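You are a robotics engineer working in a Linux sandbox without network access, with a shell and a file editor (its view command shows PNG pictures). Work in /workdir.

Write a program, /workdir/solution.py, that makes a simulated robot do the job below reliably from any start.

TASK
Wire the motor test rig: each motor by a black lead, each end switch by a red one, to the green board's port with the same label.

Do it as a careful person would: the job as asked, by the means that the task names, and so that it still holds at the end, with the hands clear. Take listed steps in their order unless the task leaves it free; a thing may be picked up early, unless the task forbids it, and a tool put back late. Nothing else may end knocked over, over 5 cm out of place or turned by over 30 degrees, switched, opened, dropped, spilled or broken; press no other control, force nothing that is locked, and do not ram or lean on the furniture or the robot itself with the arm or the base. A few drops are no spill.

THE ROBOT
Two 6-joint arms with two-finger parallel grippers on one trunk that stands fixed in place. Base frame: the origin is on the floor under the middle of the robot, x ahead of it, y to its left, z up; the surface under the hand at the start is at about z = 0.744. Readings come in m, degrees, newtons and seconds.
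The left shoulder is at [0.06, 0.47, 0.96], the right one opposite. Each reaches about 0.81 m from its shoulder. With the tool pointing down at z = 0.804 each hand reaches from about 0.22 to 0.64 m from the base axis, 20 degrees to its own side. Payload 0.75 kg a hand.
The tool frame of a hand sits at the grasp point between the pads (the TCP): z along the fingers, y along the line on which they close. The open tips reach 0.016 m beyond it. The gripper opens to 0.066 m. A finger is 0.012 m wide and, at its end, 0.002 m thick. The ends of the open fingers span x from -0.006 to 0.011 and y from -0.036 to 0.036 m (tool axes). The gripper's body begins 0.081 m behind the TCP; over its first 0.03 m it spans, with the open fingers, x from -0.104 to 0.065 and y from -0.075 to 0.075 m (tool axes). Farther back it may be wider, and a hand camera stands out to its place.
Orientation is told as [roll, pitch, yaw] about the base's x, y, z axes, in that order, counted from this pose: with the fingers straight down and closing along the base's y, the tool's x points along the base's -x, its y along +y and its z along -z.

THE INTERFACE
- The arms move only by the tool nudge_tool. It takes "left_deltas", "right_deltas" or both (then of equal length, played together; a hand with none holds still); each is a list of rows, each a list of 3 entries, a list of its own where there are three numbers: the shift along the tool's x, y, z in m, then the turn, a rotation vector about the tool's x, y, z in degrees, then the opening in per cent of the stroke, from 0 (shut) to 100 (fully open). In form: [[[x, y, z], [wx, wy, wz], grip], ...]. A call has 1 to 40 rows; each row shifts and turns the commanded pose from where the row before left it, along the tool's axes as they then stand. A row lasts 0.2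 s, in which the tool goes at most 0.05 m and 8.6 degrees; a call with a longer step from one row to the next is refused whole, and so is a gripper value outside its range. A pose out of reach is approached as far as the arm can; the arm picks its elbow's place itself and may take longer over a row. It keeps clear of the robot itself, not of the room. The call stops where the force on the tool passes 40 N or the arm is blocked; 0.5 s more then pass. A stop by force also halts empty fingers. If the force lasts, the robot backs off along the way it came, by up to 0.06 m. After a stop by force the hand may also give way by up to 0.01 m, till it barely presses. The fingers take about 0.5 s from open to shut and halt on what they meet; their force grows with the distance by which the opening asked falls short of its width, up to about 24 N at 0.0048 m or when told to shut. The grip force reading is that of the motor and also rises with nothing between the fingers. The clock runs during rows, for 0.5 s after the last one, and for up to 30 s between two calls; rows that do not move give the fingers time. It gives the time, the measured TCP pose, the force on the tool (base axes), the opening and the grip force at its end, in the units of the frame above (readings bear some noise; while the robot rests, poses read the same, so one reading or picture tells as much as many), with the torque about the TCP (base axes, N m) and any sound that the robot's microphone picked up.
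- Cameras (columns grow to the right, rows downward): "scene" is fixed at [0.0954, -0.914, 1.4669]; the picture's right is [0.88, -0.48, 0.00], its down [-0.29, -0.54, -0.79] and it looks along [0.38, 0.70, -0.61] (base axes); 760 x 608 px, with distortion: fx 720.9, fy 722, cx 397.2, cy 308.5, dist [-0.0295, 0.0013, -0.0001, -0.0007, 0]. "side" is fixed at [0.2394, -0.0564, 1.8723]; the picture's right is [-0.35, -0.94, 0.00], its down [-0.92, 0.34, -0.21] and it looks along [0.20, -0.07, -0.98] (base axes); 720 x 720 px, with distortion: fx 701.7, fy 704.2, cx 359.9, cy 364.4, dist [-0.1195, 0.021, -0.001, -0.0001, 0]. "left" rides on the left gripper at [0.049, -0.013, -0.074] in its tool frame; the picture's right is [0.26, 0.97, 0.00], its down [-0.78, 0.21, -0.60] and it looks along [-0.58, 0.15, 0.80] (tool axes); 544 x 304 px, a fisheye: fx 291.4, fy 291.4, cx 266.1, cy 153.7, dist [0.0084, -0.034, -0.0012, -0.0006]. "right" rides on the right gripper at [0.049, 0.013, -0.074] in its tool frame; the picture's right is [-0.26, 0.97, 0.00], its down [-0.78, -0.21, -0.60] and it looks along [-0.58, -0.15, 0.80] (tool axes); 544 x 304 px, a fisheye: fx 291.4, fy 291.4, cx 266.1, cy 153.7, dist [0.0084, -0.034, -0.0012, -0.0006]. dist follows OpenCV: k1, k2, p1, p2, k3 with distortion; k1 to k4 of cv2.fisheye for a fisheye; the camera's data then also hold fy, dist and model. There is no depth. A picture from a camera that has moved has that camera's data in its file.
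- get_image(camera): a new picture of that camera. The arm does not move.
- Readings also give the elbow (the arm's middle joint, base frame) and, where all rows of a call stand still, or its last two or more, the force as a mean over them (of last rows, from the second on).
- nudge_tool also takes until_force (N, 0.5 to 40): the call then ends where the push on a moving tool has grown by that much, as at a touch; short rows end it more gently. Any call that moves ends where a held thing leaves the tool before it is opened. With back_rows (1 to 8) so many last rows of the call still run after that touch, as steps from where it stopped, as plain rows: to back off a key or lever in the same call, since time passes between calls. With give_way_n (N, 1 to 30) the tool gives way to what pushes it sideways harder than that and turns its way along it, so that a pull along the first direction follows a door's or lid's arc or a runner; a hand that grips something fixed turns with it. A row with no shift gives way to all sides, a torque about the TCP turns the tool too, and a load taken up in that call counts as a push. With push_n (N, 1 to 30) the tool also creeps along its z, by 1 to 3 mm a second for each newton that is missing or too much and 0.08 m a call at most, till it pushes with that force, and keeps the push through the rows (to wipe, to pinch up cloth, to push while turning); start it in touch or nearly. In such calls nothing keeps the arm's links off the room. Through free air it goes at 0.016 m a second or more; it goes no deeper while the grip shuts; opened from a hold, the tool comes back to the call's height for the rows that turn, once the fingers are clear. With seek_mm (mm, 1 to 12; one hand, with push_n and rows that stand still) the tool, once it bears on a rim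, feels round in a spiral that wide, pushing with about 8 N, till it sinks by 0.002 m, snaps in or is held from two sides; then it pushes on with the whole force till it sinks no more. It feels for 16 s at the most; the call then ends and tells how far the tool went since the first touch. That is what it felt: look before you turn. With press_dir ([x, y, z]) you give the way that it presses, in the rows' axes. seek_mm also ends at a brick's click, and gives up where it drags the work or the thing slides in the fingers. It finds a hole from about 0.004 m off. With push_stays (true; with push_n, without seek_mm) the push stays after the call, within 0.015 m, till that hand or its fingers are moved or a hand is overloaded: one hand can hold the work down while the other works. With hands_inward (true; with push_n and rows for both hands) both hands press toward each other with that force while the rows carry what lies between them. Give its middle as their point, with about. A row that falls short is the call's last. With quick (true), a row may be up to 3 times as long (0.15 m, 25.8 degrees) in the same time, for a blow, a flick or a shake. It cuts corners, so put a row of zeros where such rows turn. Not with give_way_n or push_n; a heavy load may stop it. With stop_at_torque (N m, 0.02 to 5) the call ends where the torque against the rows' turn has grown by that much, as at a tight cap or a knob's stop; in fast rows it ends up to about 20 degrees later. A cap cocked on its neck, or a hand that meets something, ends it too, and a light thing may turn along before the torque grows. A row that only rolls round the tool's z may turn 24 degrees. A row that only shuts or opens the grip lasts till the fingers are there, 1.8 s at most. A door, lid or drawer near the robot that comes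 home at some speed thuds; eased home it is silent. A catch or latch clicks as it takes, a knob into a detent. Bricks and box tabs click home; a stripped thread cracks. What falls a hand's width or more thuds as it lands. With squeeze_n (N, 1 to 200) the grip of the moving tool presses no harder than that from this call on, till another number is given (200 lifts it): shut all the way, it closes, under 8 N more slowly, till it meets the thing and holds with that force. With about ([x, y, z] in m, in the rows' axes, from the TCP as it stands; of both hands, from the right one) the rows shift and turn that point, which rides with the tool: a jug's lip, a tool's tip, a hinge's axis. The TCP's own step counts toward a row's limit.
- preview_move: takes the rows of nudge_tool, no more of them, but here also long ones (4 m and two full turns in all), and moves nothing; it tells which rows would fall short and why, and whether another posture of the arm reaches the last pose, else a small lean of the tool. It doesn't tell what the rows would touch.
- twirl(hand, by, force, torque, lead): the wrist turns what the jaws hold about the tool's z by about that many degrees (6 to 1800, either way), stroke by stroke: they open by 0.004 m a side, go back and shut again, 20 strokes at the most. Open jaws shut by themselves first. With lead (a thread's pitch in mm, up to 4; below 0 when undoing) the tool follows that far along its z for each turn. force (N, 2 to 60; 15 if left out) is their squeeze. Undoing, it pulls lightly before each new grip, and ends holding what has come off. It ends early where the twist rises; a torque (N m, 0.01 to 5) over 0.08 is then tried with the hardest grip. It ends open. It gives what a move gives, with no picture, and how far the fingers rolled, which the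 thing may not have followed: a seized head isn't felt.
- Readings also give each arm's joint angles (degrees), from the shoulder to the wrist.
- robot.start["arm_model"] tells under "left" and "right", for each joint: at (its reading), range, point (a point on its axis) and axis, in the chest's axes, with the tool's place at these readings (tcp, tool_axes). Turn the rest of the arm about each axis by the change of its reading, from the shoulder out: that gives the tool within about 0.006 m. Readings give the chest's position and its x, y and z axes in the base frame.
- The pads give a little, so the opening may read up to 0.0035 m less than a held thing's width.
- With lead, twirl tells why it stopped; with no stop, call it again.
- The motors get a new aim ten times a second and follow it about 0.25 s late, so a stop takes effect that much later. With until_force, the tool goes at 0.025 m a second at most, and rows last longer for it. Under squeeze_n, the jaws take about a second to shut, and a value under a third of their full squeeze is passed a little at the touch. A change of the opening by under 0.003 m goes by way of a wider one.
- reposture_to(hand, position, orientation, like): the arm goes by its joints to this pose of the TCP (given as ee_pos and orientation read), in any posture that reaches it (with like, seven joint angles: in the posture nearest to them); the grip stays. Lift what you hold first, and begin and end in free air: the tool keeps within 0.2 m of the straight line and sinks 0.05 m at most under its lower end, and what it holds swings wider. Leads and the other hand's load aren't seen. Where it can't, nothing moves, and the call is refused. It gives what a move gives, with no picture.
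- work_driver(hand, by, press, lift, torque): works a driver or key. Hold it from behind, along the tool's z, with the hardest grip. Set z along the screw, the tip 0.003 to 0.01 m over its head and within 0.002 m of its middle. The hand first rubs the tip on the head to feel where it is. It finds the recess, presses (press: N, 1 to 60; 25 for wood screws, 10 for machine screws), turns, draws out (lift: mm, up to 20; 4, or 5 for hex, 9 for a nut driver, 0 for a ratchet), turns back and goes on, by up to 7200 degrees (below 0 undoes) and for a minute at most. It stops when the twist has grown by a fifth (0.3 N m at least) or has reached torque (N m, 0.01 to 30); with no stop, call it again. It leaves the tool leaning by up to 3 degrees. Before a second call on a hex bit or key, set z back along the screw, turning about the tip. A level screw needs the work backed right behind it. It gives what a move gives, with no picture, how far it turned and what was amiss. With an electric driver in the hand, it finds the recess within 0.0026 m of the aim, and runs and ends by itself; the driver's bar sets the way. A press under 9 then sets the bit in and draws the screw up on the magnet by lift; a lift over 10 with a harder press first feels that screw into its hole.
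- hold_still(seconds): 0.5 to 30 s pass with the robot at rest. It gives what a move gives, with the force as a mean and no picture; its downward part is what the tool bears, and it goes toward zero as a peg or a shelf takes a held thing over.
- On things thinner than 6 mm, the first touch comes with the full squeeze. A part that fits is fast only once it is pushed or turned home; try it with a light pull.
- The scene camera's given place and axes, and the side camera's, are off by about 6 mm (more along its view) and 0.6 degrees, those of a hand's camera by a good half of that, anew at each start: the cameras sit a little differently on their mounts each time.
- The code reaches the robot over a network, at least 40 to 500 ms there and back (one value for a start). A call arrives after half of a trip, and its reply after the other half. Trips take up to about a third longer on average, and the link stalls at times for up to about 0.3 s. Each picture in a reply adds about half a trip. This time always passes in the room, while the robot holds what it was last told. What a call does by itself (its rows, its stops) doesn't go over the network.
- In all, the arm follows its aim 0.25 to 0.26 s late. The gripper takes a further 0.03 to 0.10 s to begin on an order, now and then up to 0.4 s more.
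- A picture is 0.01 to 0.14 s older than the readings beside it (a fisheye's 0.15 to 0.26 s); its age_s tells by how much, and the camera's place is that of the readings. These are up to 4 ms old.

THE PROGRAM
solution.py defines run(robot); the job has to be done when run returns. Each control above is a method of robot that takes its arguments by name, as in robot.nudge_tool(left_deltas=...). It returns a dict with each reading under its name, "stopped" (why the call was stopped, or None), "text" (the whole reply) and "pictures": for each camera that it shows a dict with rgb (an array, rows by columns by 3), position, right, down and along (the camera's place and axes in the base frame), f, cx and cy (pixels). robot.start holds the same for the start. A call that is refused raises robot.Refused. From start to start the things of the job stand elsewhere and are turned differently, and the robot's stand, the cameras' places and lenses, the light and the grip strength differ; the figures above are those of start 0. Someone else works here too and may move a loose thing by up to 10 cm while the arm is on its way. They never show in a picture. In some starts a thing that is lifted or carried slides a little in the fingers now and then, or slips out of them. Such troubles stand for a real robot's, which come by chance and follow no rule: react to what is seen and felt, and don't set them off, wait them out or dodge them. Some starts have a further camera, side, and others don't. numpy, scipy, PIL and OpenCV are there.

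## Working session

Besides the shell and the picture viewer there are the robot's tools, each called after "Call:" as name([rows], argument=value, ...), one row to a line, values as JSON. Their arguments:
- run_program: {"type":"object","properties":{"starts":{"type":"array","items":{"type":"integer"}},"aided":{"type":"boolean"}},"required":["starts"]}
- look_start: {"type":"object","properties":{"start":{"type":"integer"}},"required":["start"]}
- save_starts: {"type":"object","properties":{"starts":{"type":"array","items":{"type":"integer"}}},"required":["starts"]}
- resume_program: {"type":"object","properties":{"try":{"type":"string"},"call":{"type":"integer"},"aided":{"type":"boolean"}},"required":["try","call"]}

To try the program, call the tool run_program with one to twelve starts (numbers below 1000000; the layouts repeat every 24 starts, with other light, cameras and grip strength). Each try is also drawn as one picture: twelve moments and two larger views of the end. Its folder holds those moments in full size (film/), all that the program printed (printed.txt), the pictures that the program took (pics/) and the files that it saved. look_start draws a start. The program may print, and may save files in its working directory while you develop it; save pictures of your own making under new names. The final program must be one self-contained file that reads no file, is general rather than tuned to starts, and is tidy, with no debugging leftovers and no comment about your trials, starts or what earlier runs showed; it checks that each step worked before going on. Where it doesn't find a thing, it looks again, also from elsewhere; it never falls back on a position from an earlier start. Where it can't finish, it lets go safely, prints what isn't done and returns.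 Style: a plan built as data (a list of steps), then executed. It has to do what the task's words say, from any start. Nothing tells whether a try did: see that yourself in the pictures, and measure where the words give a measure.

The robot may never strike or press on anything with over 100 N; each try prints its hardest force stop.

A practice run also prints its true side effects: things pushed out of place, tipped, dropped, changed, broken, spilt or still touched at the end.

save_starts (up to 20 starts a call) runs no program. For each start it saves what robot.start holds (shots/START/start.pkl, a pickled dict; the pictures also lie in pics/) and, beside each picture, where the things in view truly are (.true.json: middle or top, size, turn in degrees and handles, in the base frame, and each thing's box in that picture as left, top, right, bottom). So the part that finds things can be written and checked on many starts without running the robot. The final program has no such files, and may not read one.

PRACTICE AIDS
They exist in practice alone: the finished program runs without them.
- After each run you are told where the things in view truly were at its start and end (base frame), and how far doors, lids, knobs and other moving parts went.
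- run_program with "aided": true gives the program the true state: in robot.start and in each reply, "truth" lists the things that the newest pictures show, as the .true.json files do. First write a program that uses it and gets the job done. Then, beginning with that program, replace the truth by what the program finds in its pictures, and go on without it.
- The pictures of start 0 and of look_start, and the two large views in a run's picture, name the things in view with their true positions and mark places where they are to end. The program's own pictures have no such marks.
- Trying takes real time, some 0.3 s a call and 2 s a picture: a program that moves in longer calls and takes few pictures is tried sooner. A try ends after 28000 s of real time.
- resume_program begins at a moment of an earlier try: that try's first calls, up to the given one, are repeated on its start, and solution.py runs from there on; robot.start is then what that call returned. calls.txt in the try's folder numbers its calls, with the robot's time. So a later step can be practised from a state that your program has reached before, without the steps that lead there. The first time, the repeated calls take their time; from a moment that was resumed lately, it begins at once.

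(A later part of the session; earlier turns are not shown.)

```bash
cd /workdir; cat parts/p7_job.py
```

```text
# ---------------------------------------------------------------- the job
FLATTEST = 56  # degrees off upright from which a held plug can still be set upright against an edge
REACH = {wide: length - 0.065 for wide, length in Survey.LENGTH.items()}  # of a half-wired lead over the table
SPAN = {wide: length + 0.036 for wide, length in Survey.LENGTH.items()}  # from a held plug to the tip of the other
NO_LOAD = np.zeros((0, 3))


class Trouble(Exception):
    """Something didn't work as it should; the job looks again and has another go."""


def swing_of(held):
    """The angle between the fingers and a plug with this pose in the tool's frame."""
    return math.degrees(math.atan2(held.R[0, 2], held.R[2, 2]))


def held_at(swing, depth=0.016):
    return Pose(about(1, swing), PINCH + about(1, swing) @ [0, 0, depth])


def swung(held, swing):
    return held.turned(about(1, swing - swing_of(held)), PINCH - [0, 0, 0.004])


class Hold:
    """A plug in a hand: how it was taken, and its pose in the tool's frame."""
    def __init__(self, arm, plug, twist):
        self.arm, self.plug, self.taken, self.heading = arm, plug, arm.pose, bearing(plug.pose.R[:, 2]) + twist
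        held = arm.pose.inv @ plug.pose
        self.pose = Pose(about(1, swing_of(held)), held.p * [1, 0, 1])

    def layings(self, spot, heading):
        """The hand's poses that lay the plug down flat at a spot, each with its cost; on its edge, it is made to topple."""
        swing = swing_of(self.pose)
        for roll, pitch in itertools.product((52, -52) if self.plug.shape.on_edge else (0, 15, -15), (0, 15, -15)):
            lean = np.clip(swing - math.copysign(90, swing) + pitch, -33, 33)
            R = about(2, heading) @ about(0, roll) @ tool(180 * (swing > 0), lean)
            pose = Pose(R, spot - R @ PINCH)
            lowest = pose(np.vstack([self.load, finger_points(0.028)]))[:, 2].min()
            yield (abs(roll) == 15) * 0.7 + abs(pitch) / 20, pose.shifted((TABLE_Z + 0.0015 - lowest) * UP)

    def twist(self, pose, heading):
        """By how much the other plug, hanging from this pose, is turned from landing flat along the heading."""
        nose, wide = (pose.R @ self.pose.R)[:, [2, 0 if self.plug.shape.on_edge else 1]].T
        return wrapped(2 * (bearing(wide - wide[2] / (1.001 + nose[2]) * (nose + UP)) - heading - 90)) / 2

    @property
    def load(self):
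        return self.pose(self.plug.shape.points)

    @property
    def tip(self):
        return self.pose([0, 0, NOSE])


class Job:
    def __init__(self, robot):
        self.robot, self.calibration = robot, Calibration(0, 0, 0)
        self.arms = {side: Arm(robot, side, self.calibration) for side in SIDES}
        self.parked = dict.fromkeys(SIDES, False)
        self.wall, self.room, self.hold = 0.3, None, None
        self.links, self.partner, self.wanted, self.filled = [], {}, [], set()
        self.bystanders, self.shunned, self.laid, self.tally, self.goes_left = [], [], [], collections.Counter(), 60

    @property
    def rig(self):
        return self.calibration.rig()

    @property
    def arches(self):
        return [link for link in self.links if self.filled.issuperset(link)]

    def towards(self, port):
        """Which way along the rig a port lies from its partner: 1 or -1."""
        return np.sign(PORTS[port, 1] - PORTS[self.partner[port], 1])

    # ---- moving about
    def travel(self, arm, goal, gap=None):
        for other in self.arms.values():
            if other is not arm and not self.parked[other.side]:
                self.park(other)
        self.parked[arm.side] = False
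        self.move(arm, goal, gap)

    def move(self, arm, goal, gap=None):
        arm.anchor()
        load = self.hold.load if self.hold and self.hold.arm is arm else NO_LOAD
        if not arm.go(*self.room.way(arm, goal, load), gap=gap, rest=1):
            raise Trouble(arm.hindrance)

    def park(self, arm):
        self.move(arm, Pose(tool(), SHOULDERS[arm.side] * [0, 1.1, 0] + [0.28, 0, 1.05]), gap=STROKE)
        self.parked[arm.side] = True

    def station(self, side, x, y, z):
        """A pose at or behind this place of the rig's frame from which the hand's camera looks ahead and down."""
        poses = (self.rig @ Pose(tool(0, min(130 * back - 10, 0)), [x - back, y, z]) for back in np.arange(0, 0.2, 0.01))
        return next((pose for pose in poses if self.room.reaches(side, pose)), None)

    def pictures(self, ys, x=0.0, z=0.24):
        """Pictures from above these places along the rig, each by the nearer arm."""
        views = []
        for side in sorted(SIDES, key=lambda side: self.parked[side]):
            sign, arm = np.sign(SHOULDERS[side][1]), self.arms[side]
            for y in sorted(ys, key=lambda y: sign * y):
                pose = self.station(side, x, y, z)
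                if pose and sign * self.rig([0, y, 0])[1] >= 0:
                    self.travel(arm, pose, gap=STROKE)
                    views.append(arm.look())
        return views

    def look_closely(self, point):
        options = [(cost + 2 * self.parked[side], arm, pose) for side, arm in self.arms.items()
                   for cost, pose in self.room.viewpoints(arm, point, 0.12)]
        if options:
            _, arm, pose = cheapest(options)
            self.travel(arm, pose, gap=STROKE)
            return arm.look()

    # ---- getting to know the place
    def find_rig(self):
        pictures = self.robot.start["pictures"]
        for arm in self.arms.values():
            arm.find_mount(pictures[arm.side])
        x, y, yaw, score = locate_rig([View(picture) for picture in pictures.values()])
        self.calibration.x[:3] = x, y, yaw
        self.room = Room(self.calibration, self.wall)
        for arm in self.arms.values():
            self.park(arm)

    def calibrate(self, side):
        arm, sign, seen = self.arms[side], np.sign(SHOULDERS[side][1]), 0
        for yaw, lean, x, z in ((0, 0, -0.04, 0.24), (70, -15, 0, 0.18), (-70, -15, 0, 0.18), (0, 0, -0.06, 0.2), (-40, 0, -0.04, 0.26), (40, 0, -0.04, 0.16)):
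            poses = (self.rig @ Pose(tool(sign * yaw, lean), [x, sign * y, z]) for y in np.arange(0.1, 0.5, 0.01))
            self.travel(arm, next(pose for pose in poses if sign * pose.p[1] > 0.05 and self.room.reaches(side, pose)), gap=STROKE)
            seen += arm.look().rig is not None
            if seen == 3:
                return
        raise Trouble("the %s hand's camera doesn't make out the rig" % side)

    def read_labels(self):
        views = []
        for ys in ((-0.18, 0.18), (-0.27, -0.06, 0.06, 0.27)):
            views += self.pictures(ys, x=-0.06)
            self.links = match_labels(views, self.rig)
            if self.links:
                self.partner = {a: b for link in self.links for a, b in (link, link[::-1])}
                return
        raise Trouble("the labels aren't made out")

    def survey(self, port):
        """Looks over the table, from more places where plugs are missing, above all the one for this port."""
        views, tethers = [], {other: -self.towards(other) for other in self.filled if self.partner[other] not in self.filled}
        for count, x, z in ((8, 0.0, 0.24), (7, 0.06, 0.21), (5, -0.08, 0.24)):
            views += self.pictures((np.arange(count) - (count - 1) / 2) * 0.135, x, z)
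            self.wall = find_wall(views[:8], self.rig)
            survey = Survey(views, self.rig, self.wall, self.filled)
            for wide in (False, True):
                survey.pair(wide, {other: way for other, way in tethers.items() if WIDE[other] == wide}, self.bystanders)
            self.room = Room(self.calibration, self.wall, self.filled, self.arches, survey.plugs)
            if self.partner[port] in tethers:
                if survey.hanging_on(self.partner[port]):
                    break
            elif count < 8 or len(survey.plugs) + len(self.filled) >= len(PORTS):
                break
        return survey

    def freshness(self, plug):
        """Counts up for the leads that the hands have laid; 0 for any other."""
        return max((i + 1 for i, lane in enumerate(self.laid) if gaps_between(plug.lead, lane).mean() < 0.02), default=0)

    def overlap(self, survey, plug, other):
        """How surely the other lead lies on this one, from -1 to 1; 0 where they don't meet."""
        signs = [sign * (-0.7 if survey.covered(end) else 0.7) for sign, a, b in ((1, plug, other), (-1, other, plug)) for end in b.ends if end.meets(a.lead)]
        points, later = crossings(plug.lead, other.lead), np.sign(self.freshness(other) - self.freshness(plug))
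        for point in points:
            view = next((view for spot, view in survey.close_views if np.linalg.norm(spot - point) < 0.02), None)
            view = view or self.look_closely(point) or survey.best_views(point)[0]
            survey.close_views.append((point, view))
            signs.append((break_in(view, plug.lead, point) - break_in(view, other.lead, point)) / 0.25)
        return np.clip(np.nansum(signs) + later * bool(signs), -1, 1)

    def uppermost(self, survey, plug):
        """A plug of the uppermost of the leads that lie on this plug's lead; None where that lies free."""
        pile, top = [plug], None
        for _ in survey.leads():
            others = [other for other in survey.leads() if not any(other in lower.ends for lower in pile)]
            doubt, other = cheapest([(-0.1, None)] + [(-self.overlap(survey, pile[-1], other), other) for other in others])
            if other is None:
                break
            pile, top = pile + [other], other
        return top

    def check_ports(self):
        """Looks which ports have a plug in them."""
        for arm in self.arms.values():
            arm.heard = ""
        signs = {port: [] for port in self.filled}
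        for ys in ((-0.25, -0.13, -0.04, 0.04, 0.13, 0.25), (-0.29, -0.2, -0.09, 0, 0.09, 0.2, 0.29)):
            for view in self.pictures(ys, x=-0.04, z=0.2):
                for port, seen in signs.items():
                    lightness = slot_lightness(view, self.rig, port)
                    seen += [] if lightness is None else [lightness]
            if all(signs.values()):
                break
        self.filled = {port for port, seen in signs.items() if not seen or np.mean(seen) > 0.55}

    # ---- the hand's poses at a port: it leans over the near side, where no lead can loop round it
    def hand_at(self, tip, lean, held):
        """The hand's pose that brings the tip of a plug which is held like this to a point in the rig's frame."""
        return self.rig @ Pose(tool(0, lean - swing_of(held)), tip) @ Pose(p=[0, 0, -NOSE]) @ held.inv

    def doorway(self, port):
        """A high and a low point on the tip's way down to a port, on the near side of any wiring there."""
        roofed = any(port not in link and self.filled.intersection(link) and spans(link, PORTS[port, 1], 0.03) for link in self.links)
        return PORTS[port] + ([(-0.04, 0, 0.1), (-0.04, 0, 0.035)] if roofed else [(-0.015, 0, 0.05), (-0.015, 0, 0.03)])

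    def leans(self, side, port, held):
        """The leans, rising, through which this arm can bring such a plug to the port; it is plugged in at the last."""
        def takes(tip, lean, held):
            pose = self.hand_at(tip, lean, held)
            return self.room.reaches(side, pose, 125) and self.room.fits(pose)

        def serves(lean):
            stops = [(BACKS[port] + (0.008, 0, -0.005), held), (PORTS[port] - NOSE * UP, swung(held, lean))]
            return lean < max(swing_of(held) + 1, 11) and all(takes(tip, lean, how) for tip, how in stops)

        leans = [lean for lean in range(10, 39, 2) if all(takes(tip, lean, held) for tip in self.doorway(port))]
        leans = [lean for i, lean in enumerate(leans) if lean == leans[0] + 2 * i]
        last = next(filter(serves, leans[::-1]), 0)
        return [lean for lean in leans if lean <= last]

    def pluggers(self, port):
        """The arms that can plug into the port, each with the widest swing that it may hold the plug at."""
        if port not in self.room.pluggers:
            leans = {side: max(self.leans(side, port, held_at(70)), default=0) for side in SIDES}
            self.room.pluggers[port] = {side: lean + FLATTEST for side, lean in leans.items() if lean >= np.clip(max(leans.values()), 10, 28)}
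        return self.room.pluggers[port]

    # ---- choosing
    def unwinding_yaw(self, plug, port):
        """The yaw from which the hand brings the plug to the port without winding the lead round the fingers."""
        chord = bearing(plug.middle - (plug.lead[-1] if plug.tether is None else self.rig(PORTS[plug.tether])))
        return chord + wrapped(bearing(plug.pose.R[:, 2]) - chord) - 180 * self.towards(port)

    def failures(self, plug):
        return sum(np.linalg.norm(plug.middle - spot) < 0.015 for spot in self.shunned)

    def straight_way(self, plug, port):
        """The cost, side and grasp for taking this plug straight to the port."""
        options = [self.room.best_grasp(side, plug, [grasp for grasp in STRAIGHT_GRASPS if grasp.swing <= swing], self.unwinding_yaw(plug, port))
                   for side, swing in self.pluggers(port).items() if not plug.shape.on_edge]
        cost, side, grasp = cheapest([(np.inf, None, None)] + options)
        return cost + 3 * self.failures(plug), side, grasp

    def moving_way(self, plug, port):
        """The cost, side and grasp for laying this plug elsewhere, better by an arm that can plug into the port."""
        options = (self.room.best_grasp(side, plug, MOVING_GRASPS) for side in SIDES)
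        return cheapest((cost + 3 * self.failures(plug) + 2 * (side not in self.pluggers(port)), side, grasp) for cost, side, grasp in options)

    def takes_straight(self, spot, heading, port):
        """Whether a plug that lay like this could be taken straight to the port."""
        R = lying(math.radians(heading))
        ghost = Plug(Pose(R, spot + 0.01 * R[:, 2]), SHAPES[WIDE[port], False])
        ghost.lead = [spot - 0.3 * R[:, 2]]
        poses = ((side, self.room.grasp_pose(side, ghost, grasp)) for side, swing in self.pluggers(port).items() for grasp in PLAIN_GRASPS if grasp.swing <= swing)
        return any(pose and abs(yaw_of(side, pose) - self.unwinding_yaw(ghost, port)) < 180 for side, pose in poses)

    def spot_cost(self, spot, heading, port):
        """How badly a plug that is laid about here serves the port."""
        ahead = lying(math.radians(heading))[:, 2]
        missed = np.mean([not self.takes_straight(spot + 0.015 * k * ahead, heading + 12 * k, port) for k in (-1, 0, 1)])
        return missed * (9 + 20 * min((np.linalg.norm(spot - SHOULDERS[side]) - 0.4 for side in self.pluggers(port)), default=0))

    def natural_port(self, plug):
        """The port at which a loose lead would best begin."""
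        y = self.rig.inv(plug.lead)[:, 1].mean()
        links = [link for link in self.links if WIDE[link[0]] == plug.wide]
< truncated lines 279-387 >
...e)), hold.pose.p * [1, 0, 1])
        fit = plug_in_hand(view, plug.shape, guess, slide, swing)
        if fit.score < 0.5:
            fit = max(fit, plug_in_hand(view, plug.shape, guess, 0.008, 24), key=lambda other: other.score - 0.06 * (other is not fit))
        if fit.score < 0.35 and not doubt:
            raise Trouble("the held plug isn't made out")
        if not doubt or fit.score > doubt + edge_scores(view, plug.shape, view.tool @ hold.pose, np.zeros((1, 3)))[0]:
            hold.pose = view.tool.inv @ fit.pose
        x, _, z = hold.pose.inv(PINCH)
        if not (-0.023 < z < -0.007 and abs(x) < plug.shape.thick / 2 + 0.002):
            raise Trouble("the plug sits badly in the fingers")

    def let_go(self, gap, away):
        arm, self.hold = self.hold.arm, None
        arm.go(gap=gap, rest=3, squeeze_n=200)
        arm.shift(0.02 * away, 0.03 * away, step=0.015, rest=1)

    @contextlib.contextmanager
    def before_port(self, arm, port, held, gap=None):
        """Brings the hand down through a port's doorway, leaning it on the way, and afterwards out again; gives the lean."""
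        (high, low), leans = self.doorway(port), self.leans(arm.side, port, held)
        if not leans or swing_of(held) - leans[-1] > FLATTEST + 8:
            raise Trouble("the port is out of the arm's reach")
        way = [self.hand_at(high, lean, held) for lean in leans] + [self.hand_at(low, leans[-1], held)]
        self.travel(arm, way[0], gap)
        if self.hold:
            self.look_at_held(0.0018, 4, doubt=0.1)
        try:
            if not arm.go(*way[1:], step=0.025, rest=1):
                raise Trouble(arm.hindrance)
            yield leans[-1]
        finally:
            arm.anchor()
            arm.go(*way[::-1], step=0.025)

    def set_upright(self, port, lean):
        """Hooks the plug's tip behind an edge and draws the eased fingers over that, so that the plug swings between them."""
        hold, arm, back = self.hold, self.hold.arm, BACKS[port]
        behind = lambda x, z, held: self.hand_at(back + (x, 0, z), lean, held)
        arm.settle(behind(-0.008, 0.011, hold.pose), tries=1)
        arm.settle(behind(0.007, 0.009, hold.pose), tries=1)
        arm.look()
        arm.settle(behind(0.007, 0.005, hold.pose), within=0.002, tries=2, point=hold.tip)
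        arm.settle(behind(0.0055, -0.005, hold.pose), within=0.001, tries=3, point=hold.tip, step=0.004)
        arm.go(squeeze_n=5, rest=2)
        swing, upright, least = swing_of(hold.pose), swung(hold.pose, lean), np.inf
        if swing - lean > 32:
            arm.settle(behind(0.0025, -0.005, swung(hold.pose, (swing + lean) / 2)), tries=1, step=0.002)
        for _ in range(4):
            arm.settle(behind(0.0025, -0.0045, upright), tries=1, step=0.002)
            least = min(least, self.rig.inv((arm.pose @ upright)([0, 0, NOSE]))[0] - back[0] - 0.0025)
            if least < 0.001:
                break
        arm.go(squeeze_n=200, rest=3)
        hold.pose = swung(hold.pose, min(lean + least / 0.00044, swing))
        arm.settle(behind(0.004, 0.007, hold.pose), tries=1, step=0.005)

    def press_home(self, port, lean):
        """Brings the upright plug over the port's slot and pushes it in; tells whether it has snapped."""
        hold, arm, snaps = self.hold, self.hold.arm, self.hold.arm.heard.count("snap")
        over = lambda height: self.hand_at(PORTS[port] + height * UP, np.clip(swing_of(hold.pose), lean - 8, lean + 2), hold.pose)
        arm.settle(over(0.006), tries=1)
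        arm.look()
        arm.settle(over(0.003), within=0.001, tries=3, point=hold.tip)
        arm.go(rest=5, push_n=14, seek_mm=4, press_dir=(-UP @ arm.aim.R).tolist())
        return arm.heard.count("snap") > snaps

    def plug_in(self, port):
        hold, arm = self.hold, self.hold.arm
        self.look_at_held(0.0036, 8)
        for _ in range(3):
            with self.before_port(arm, port, hold.pose) as lean:
                if swing_of(hold.pose) > lean + 5:
                    self.set_upright(port, lean)
                if self.press_home(port, lean):
                    self.filled.add(port)
                    self.room = Room(self.calibration, self.wall, self.filled, self.arches)
                    return self.let_go(hold.plug.shape.width + 0.01, -arm.pose.R[:, 2])
                arm.shift(0.015 * UP, 0.015 * UP, step=0.01, rest=1)
            self.look_at_held(0.0048, 16)
        raise Trouble("the plug doesn't snap into the port")

    def draw_out(self, port, tail):
        """Takes a plug out of its port again, to lay its lead out afresh; tail is the plug at the other end, if known."""
        side, swing = next(iter(self.pluggers(port).items()), (None, None))
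        if side is None:
            raise Trouble("the port is out of reach")
        arm, held = self.arms[side], held_at(swing - FLATTEST, 0.011)
        with self.before_port(arm, port, held, gap=SHAPES[WIDE[port], False].width + 0.012) as lean:
            seated = self.hand_at(PORTS[port] - NOSE * UP, lean, held_at(lean, 0.011))
            plug = Plug(seated @ held_at(lean, 0.011), SHAPES[WIDE[port], False])
            plug.mate, plug.lead = tail, tail.lead[::-1] if tail else self.rig([(0.16, PORTS[port, 1], 0)])
            arm.settle(seated @ Pose(p=[0, 0, -0.025]), tries=2)
            arm.look()
            self.grip(arm, plug, seated, 0)
            self.filled.discard(port)

    def hanging_arc(self, goal, tail):
        """The way down from where the held lead hangs above the tail's spot to the goal; None where it is out of reach."""
        hold, side, spin = self.hold, self.hold.arm.side, 0.0
        heading, span = bearing(goal(PINCH) - tail), SPAN[hold.plug.wide]
        for _ in range(3):
            spin -= hold.twist(self.room.arc(side, goal, tail, span, spin, count=1)[0], heading)
        way = self.room.arc(side, goal, tail, span, spin)[::-1]
        rolls = [joints_of(side, pose)[5] for pose in way + [goal]]
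        return way if np.abs(np.diff(rolls)).max() < 60 and all(self.room.reaches(side, pose, 100) for pose in way[1:]) else None

    def lay_out(self, port, spared):
        """Lifts the held lead right off the table and lays it, straight and on top, where it serves the port best."""
        hold, arm, plug = self.hold, self.hold.arm, self.hold.plug
        best = (np.inf, None, None, None)
        for cost, tail, spot in self.lanes(plug, port, spared):
            heading, forwards = bearing(spot - tail), (spot - tail)[1] * self.towards(port) > 0
            if cost > best[0]:
                break
            if max(np.linalg.norm(end - SHOULDERS[arm.side]) for end in (tail, spot)) > 0.76:
                continue
            effort, goal = next(((effort, goal) for effort, goal in hold.layings(spot, heading) if self.room.takes(arm.side, goal)), (np.inf, None))
            if cost + effort < best[0]:
                cost += effort + (self.spot_cost(spot, heading, port) if forwards else self.spot_cost(tail, heading + 180, port))
                way = cost < best[0] and self.hanging_arc(goal, tail)
                best = cheapest([best, (cost + angle(way[1].R[:, 2], goal.R[:, 2]) / 30, way, goal, tail)]) if way else best
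        _, down, goal, tail = best
        if down is None:
            return self.lay_down(hold.taken)
        try:
            arm.anchor()
            up, roll = self.room.arc(arm.side, arm.goal, plug.lead[-1], SPAN[plug.wide]), joints_of(arm.side, arm.goal)[5]
            up = [Pose(pose.R @ about(2, wrapped(roll - joints_of(arm.side, pose)[5])), pose.p) for pose in up]
            across = [self.room.eased(arm.side, pose, 30) for pose in arm.between(up[-1], down[0], 12)]
            if not (arm.go(*up, *across, step=0.025, sweep=6, rest=10) and arm.go(*down[1:-1], goal.shifted(0.015 * UP), step=0.02, sweep=5, rest=1)):
                raise Trouble(arm.hindrance)
            arm.settle(goal, tries=2)
            self.let_go(0.036, UP)
            self.laid.append(finely(np.array([tail, goal(PINCH)]), 0.005))
        finally:
            if self.hold:
                self.lay_down(goal)

    def swing_round(self, port):
        """Lays the free plug of a half-wired lead, with the lead still stretched, where it serves the port best."""
        hold, arm, plug = self.hold, self.hold.arm, self.hold.plug
        loose, options = self.room.loose_points(plug), []
        for beyond, chord in itertools.product((-0.025, 0, 0.02), range(-70, 71, 5)):
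            x, y, _ = PORTS[plug.tether] + (REACH[plug.wide] + beyond) * about(2, chord)[:, 0]
            spot = self.rig([x, y, THICK / 2])
            cost = np.linalg.norm(spot - plug.middle) / 0.08 + abs(beyond) / 0.02 + 4 * (chord * self.towards(port) < 0)
            for points, fine, near in zip(loose, (8, 3), (0.04, 0.028)):
                cost += fine * (np.linalg.norm(points - spot, axis=1).min(initial=1) < near)
            cost += 3 * any(np.linalg.norm(spot - other) < 0.025 for other in self.shunned)
            options += [(cost + abs(off) / 25, spot, chord + off) for off in range(-45, 46, 15) if 0.125 < x < self.wall - 0.04]
        best = (np.inf, hold.taken)
        for cost, spot, heading in sorted(options, key=lambda option: option[0]):
            if cost > best[0]:
                break
            yaw = yaw_of(arm.side, hold.taken) + wrapped(heading - hold.heading)
            layings = [(effort, goal) for effort, goal in hold.layings(spot, heading) if self.room.takes(arm.side, goal) and abs(yaw_of(arm.side, goal) - yaw) < 180]
            if layings:
                effort, goal = layings[self.tally["tries", port] % 2 * -1 if plug.shape.on_edge else 0]
                best = cheapest([best, (cost + effort + self.spot_cost(spot, heading, port), goal)])
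        self.lay_down(best[1])

    def lay_down(self, goal):
        arm = self.hold.arm
        try:
            self.travel(arm, goal.shifted(0.03 * UP))
            arm.settle(goal.shifted(0.001 * UP), tries=2)
        finally:
            self.let_go(0.036, UP)

    def put_away(self, port, spared=None):
        """Frees the hand of a plug that hasn't gone into a port."""
        if self.hold is None:
            return
        self.shunned.append(self.hold.plug.middle)
        if self.hold.arm.opening < 0.002:
            self.let_go(0.036, UP)
        elif self.hold.plug.tether is None:
            self.tally["laid", port] += spared is None
            self.lay_out(port, spared)
        else:
            self.swing_round(port)

    # ---- the steps of the plan
    def carry(self, survey, plug, port, side, grasp, spared=None):
        """Takes a plug and plugs it into the port if the grasp allows; else lays it where it serves better."""
        self.bystanders = [other.middle for other in survey.plugs if other.tether is None and other not in plug.ends]
        try:
            if self.pick(plug, side, grasp):
                self.plug_in(port)
        except Trouble:
            self.shunned += [] if self.hold else [plug.middle]
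            raise
        finally:
            self.put_away(port, spared)

    def advance(self, port):
        """One go at filling a port."""
        survey, tether = self.survey(port), self.partner[port]
        if tether not in self.filled:
            return self.carry(survey, *self.choose(survey, port))
        plug, grasp = survey.hanging_on(tether), None
        self.tally["tries", port] += 1
        if plug and self.tally["tries", port] <= 5:
            cost, side, grasp = self.straight_way(plug, port)
            if cost > 7:
                effort, other_side, other_grasp = self.moving_way(plug, port)
                _, side, grasp = cheapest([(cost, side, grasp), (effort + 7, other_side, other_grasp)])
        if grasp:
            return self.carry(survey, plug, port, side, grasp)
        self.tally["tries", port] = 0
        try:
            self.draw_out(tether, plug)
        finally:
            self.put_away(tether)

    def fill(self, *ports):
        """Goes on till these ports have their plugs, and so have all that were filled before."""
        self.wanted += ports
        while not self.filled.issuperset(self.wanted):
            if self.goes_left == 0:
                raise Trouble("too many goes have failed")
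            self.goes_left -= 1
            try:
                self.advance(next(port for port in self.wanted if port not in self.filled))
            except (Trouble, self.robot.Refused) as trouble:
                print("Another go is needed:", trouble)
            if any("pop" in arm.heard for arm in self.arms.values()):
                self.check_ports()

    def verify(self):
        """Looks at all ports, and fills those again that have lost their plug."""
        self.check_ports()
        while not self.filled.issuperset(self.wanted):
            self.fill()
            self.check_ports()

    def clear_hands(self):
        for arm in self.arms.values():
            self.park(arm)

    def give_up(self):
        """Lays down what is held and takes the hands out of the way, as far as that still works."""
        with contextlib.suppress(Trouble, self.robot.Refused):
            if self.hold:
                self.lay_down(self.hold.taken)
        with contextlib.suppress(Trouble, self.robot.Refused):
            if self.room:
                self.clear_hands()

    def execute(self, plan):
        for step, *arguments in plan:
            getattr(self, step)(*arguments)


def port_name(port):
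    x, y, _ = PORTS[port]
    kind = "board's" if port < len(BOARD_PORTS) else "motor's" if WIDE[port] else "switch's"
    return "the %s port %.0f mm %s of the rig's middle" % (kind, 1000 * abs(y), "left" if y > 0 else "right")


PREPARATION = [("find_rig",), ("calibrate", "left"), ("calibrate", "right"), ("read_labels",)]


def wiring_plan(links):
    """The steps that wire these pairs of a part's port and the board's port.

    The red leads come first, as the black ones will stand in front of their ports; both begin at the board,
    so that neither has to pass the other. The black leads follow from the middle outwards, each from its motor."""
    red = [link for link in links if not WIDE[link[0]]]
    black = sorted((link for link in links if WIDE[link[0]]), key=lambda link: abs(PORTS[link[0], 1]))
    ports = [board for _, board in red] + [switch for switch, _ in red[::-1]] + [port for link in black for port in link]
    return [("fill", port) for port in ports] + [("verify",), ("clear_hands",)]


def run(robot):
    job = Job(robot)
    try:
        job.execute(PREPARATION)
        job.execute(wiring_plan(job.links))
    except (Trouble, robot.Refused) as trouble:
        print("Stopping:", trouble)
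        job.give_up()
    missing = [port for port in range(len(PORTS)) if port not in job.filled]
    print("Not done: no plug is in " + ", ".join(map(port_name, missing)) if missing else "All six leads are wired.")
```

```bash
cd /workdir; sed -n 275,392p parts/p7_job.py
```

```text
    def natural_port(self, plug):
        """The port at which a loose lead would best begin."""
        y = self.rig.inv(plug.lead)[:, 1].mean()
        links = [link for link in self.links if WIDE[link[0]] == plug.wide]
        part, board = min(links, key=lambda link: abs(y - 0.9 * PORTS[link[0], 1]) + len(self.filled.intersection(link)))
        return part if plug.wide else board

    def detour(self, leads, links):
        """How far, along the rig, these leads lie from these pairs of ports when they are shared out best."""
        ys = [self.rig.inv(lead.lead)[:, 1].mean() for lead in leads]
        ys += [np.nan] * (len(links) - len(ys))
        return min(np.nansum([abs(y - 1.6 * PORTS[list(link), 1].mean()) for y, link in zip(order, links)]) for order in itertools.permutations(ys, len(links)))

    def tail_cost(self, port, head, tail):
        """How badly a lead's other end comes to lie once its head is in the port: slack, or on the wrong side."""
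        gap = (self.rig.inv(tail) - PORTS[port])[:2]
        cost = max(REACH[WIDE[port]] - 0.04 - np.linalg.norm(gap), 0) / 0.015 + max(gap[1] * self.towards(port) + 0.06, 0) / 0.015
        return cost + 40 * (unit(head - tail)[1] * self.towards(port) < -0.3)

    def choose(self, survey, port):
        """The loose plug to take next, the port it is meant for, and the side and grasp to take it with.

        The best lead for the port is taken straight to it. Where it lies under another lead, or so that it
        can't be taken so, the one or the other is first laid elsewhere; the last item is the lead to lay it clear of."""
        wide, link = WIDE[port], next(link for link in self.links if port in link)
        leads = [lead for lead in survey.leads() if lead.wide == wide]
        links = [other for other in self.links if WIDE[other[0]] == wide and not self.filled.intersection(other)]
        detours = [self.detour([other for other in leads if other is not lead], [other for other in links if other != link])
                   + self.detour([lead], [link]) + 0.3 * (lead.mate is None) for lead in leads]
        best = (np.inf,)
        for detour, lead in sorted(zip(detours, leads), key=lambda pair: pair[0]):
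            cost = (detour - min(detours)) / 0.04
            top = (cost < best[0] or not wide) and self.uppermost(survey, lead)
            for plug in top.ends if top else ():
                goal = self.natural_port(plug)
                effort, side, grasp = self.moving_way(plug, goal)
                best = cheapest([best, (cost + (9 if wide else -50) + effort, plug, goal, side, grasp, lead)])
            cost += 40 * bool(top)
            for plug in lead.ends if cost < best[0] else ():
                effort, side, grasp = self.straight_way(plug, port)
                best = cheapest([best, (cost + effort + self.tail_cost(port, plug.middle, plug.lead[-1]), plug, port, side, grasp, None)])
            cost += 9 + 3 * self.tally["laid", port]
            for plug in lead.ends if cost < best[0] else ():
                effort, side, grasp = self.moving_way(plug, port)
                best = cheapest([best, (cost + effort, plug, port, side, grasp, None)])
        if best[0] == np.inf:
            raise Trouble("no lead can be taken")
        return best[1:]

    def lanes(self, plug, port, spared):
        """Straight places for a loose lead, cheapest first: the cost, and the spots for its free end and for the held one."""
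        span, xs = SPAN[plug.wide], np.arange(0.135, self.wall - 0.05, 0.022)
        lanes = np.array([[(a, y, 0), (b, y + way * math.sqrt(span ** 2 - (b - a) ** 2), 0)]
                          for a, b, y, way in itertools.product(xs, xs, np.arange(-0.6, 0.61, 0.03), (1, -1))])
        lanes = self.rig(lanes[np.abs(lanes[:, 1, 1]) < 0.6] + THICK / 2 * UP)
        points = lanes[:, :1] + np.linspace(0, 1.04, 40)[:, None] * np.diff(lanes, axis=1)
        gaps_to = lambda line: cKDTree(line[:, :2]).query(points[..., :2])[0]
        costs = np.linalg.norm(lanes.mean(1) - np.vstack([plug.middle, plug.lead]).mean(0), axis=1) / 0.12
        for other in self.room.plugs:
            if other not in plug.ends:
                gaps = gaps_to(other.line)
                earlier = other.tether is not None or spared in other.ends or plug.wide > other.wide
                costs += np.clip(1.5 - gaps.min(1) / 0.02, 0, 1) * (40 if earlier else 2.5) / len(other.ends)
                costs += np.clip(2 - gaps[:, [0, 1, 2, 3, -5, -4, -3, -2, -1]].min(1) / 0.015, 0, 1) * 5 / len(other.ends)
                costs += 2 * (gaps_to(other.middle[None]).min(1) < 0.02)
        for lane in self.laid:
            costs += 3 * (gaps_to(lane).mean(1) < 0.02)
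        costs += [self.tail_cost(port, *sorted(lane, key=lambda end: -self.towards(port) * end[1])) for lane in lanes]
        return [(costs[i], *lanes[i]) for i in np.argsort(costs)]

    # ---- handling a plug
    def look_at_lying(self, arm, plug, within):
        fit = plug_at_rest(arm.look(), plug.shape, plug.pose, within)
        if fit.score > 0.5:
            plug.pose, plug.shape = fit.pose, fit.model
        return fit.score > 0.5

    def pick(self, plug, side, first):
        """Takes the plug after two closer looks, by about that grasp; tells whether it is held fit for plugging in."""
        arm = self.arms[side]
        self.travel(arm, first.pose(plug).shifted(0.06 * UP), gap=0.045)
        if not self.look_at_lying(arm, plug, 0.009) and not self.failures(plug):
            raise Trouble("the plug isn't where it was seen")
        for grasps in ((STRAIGHT_GRASPS, MOVING_GRASPS) if first.straight else (MOVING_GRASPS,)):
            alike = [other for other in grasps if np.linalg.norm(rotvec(other.R.T @ first.R)) < 0.5 and (other.swing < first.swing + 8 or not other.straight)]
            grasp = self.room.best_grasp(side, plug, alike, yaw_of(side, arm.pose))[2]
            if grasp:
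                break
        else:
            raise Trouble("there is no room to take the plug")
        goal = self.room.grasp_pose(side, plug, grasp)
        arm.settle(goal.shifted(0.02 * UP), tries=1)
        self.look_at_lying(arm, plug, 0.003)
        arm.grip = 100 * grasp.gap(plug) / STROKE
        self.grip(arm, plug, self.room.grasp_pose(side, plug, grasp) or goal, grasp.twist)
        return grasp.straight and not plug.shape.on_edge

    def grip(self, arm, plug, pose, twist):
        """Shuts the fingers at that pose and lifts the plug; their opening tells how it lies between them."""
        if not arm.settle(pose):
            raise Trouble(arm.hindrance)
        arm.go(gap=0, rest=4)
        self.hold = Hold(arm, plug, twist)
        if not arm.shift(0.02 * UP, 0.025 * UP, step=0.015, rest=1) or arm.opening < 0.007:
            raise Trouble("the fingers hold no plug")
        plug.shape = min((SHAPES[plug.wide, on_edge] for on_edge in (False, True)), key=lambda shape: abs(arm.opening + 0.001 - shape.width))

    def look_at_held(self, slide, swing, doubt=0.0):
        """Finds how the held plug sits in the fingers; with doubt, it must fit that much better than as it was thought to sit."""
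        hold, arm, plug = self.hold, self.hold.arm, self.hold.plug
        if abs(arm.opening + 0.001 - plug.shape.width) > 0.0014:
            raise Trouble("the fingers don't hold the plug by its sides")
        view, guess = arm.look(), Pose(about(1, swing_of(hold.pose)), hold.pose.p * [1, 0, 1])
        fit = plug_in_hand(view, plug.shape, guess, slide, swing)
        if fit.score < 0.5:
            fit = max(fit, plug_in_hand(view, plug.shape, guess, 0.008, 24), key=lambda other: other.score - 0.06 * (other is not fit))
        if fit.score < 0.35 and not doubt:
            raise Trouble("the held plug isn't made out")
```

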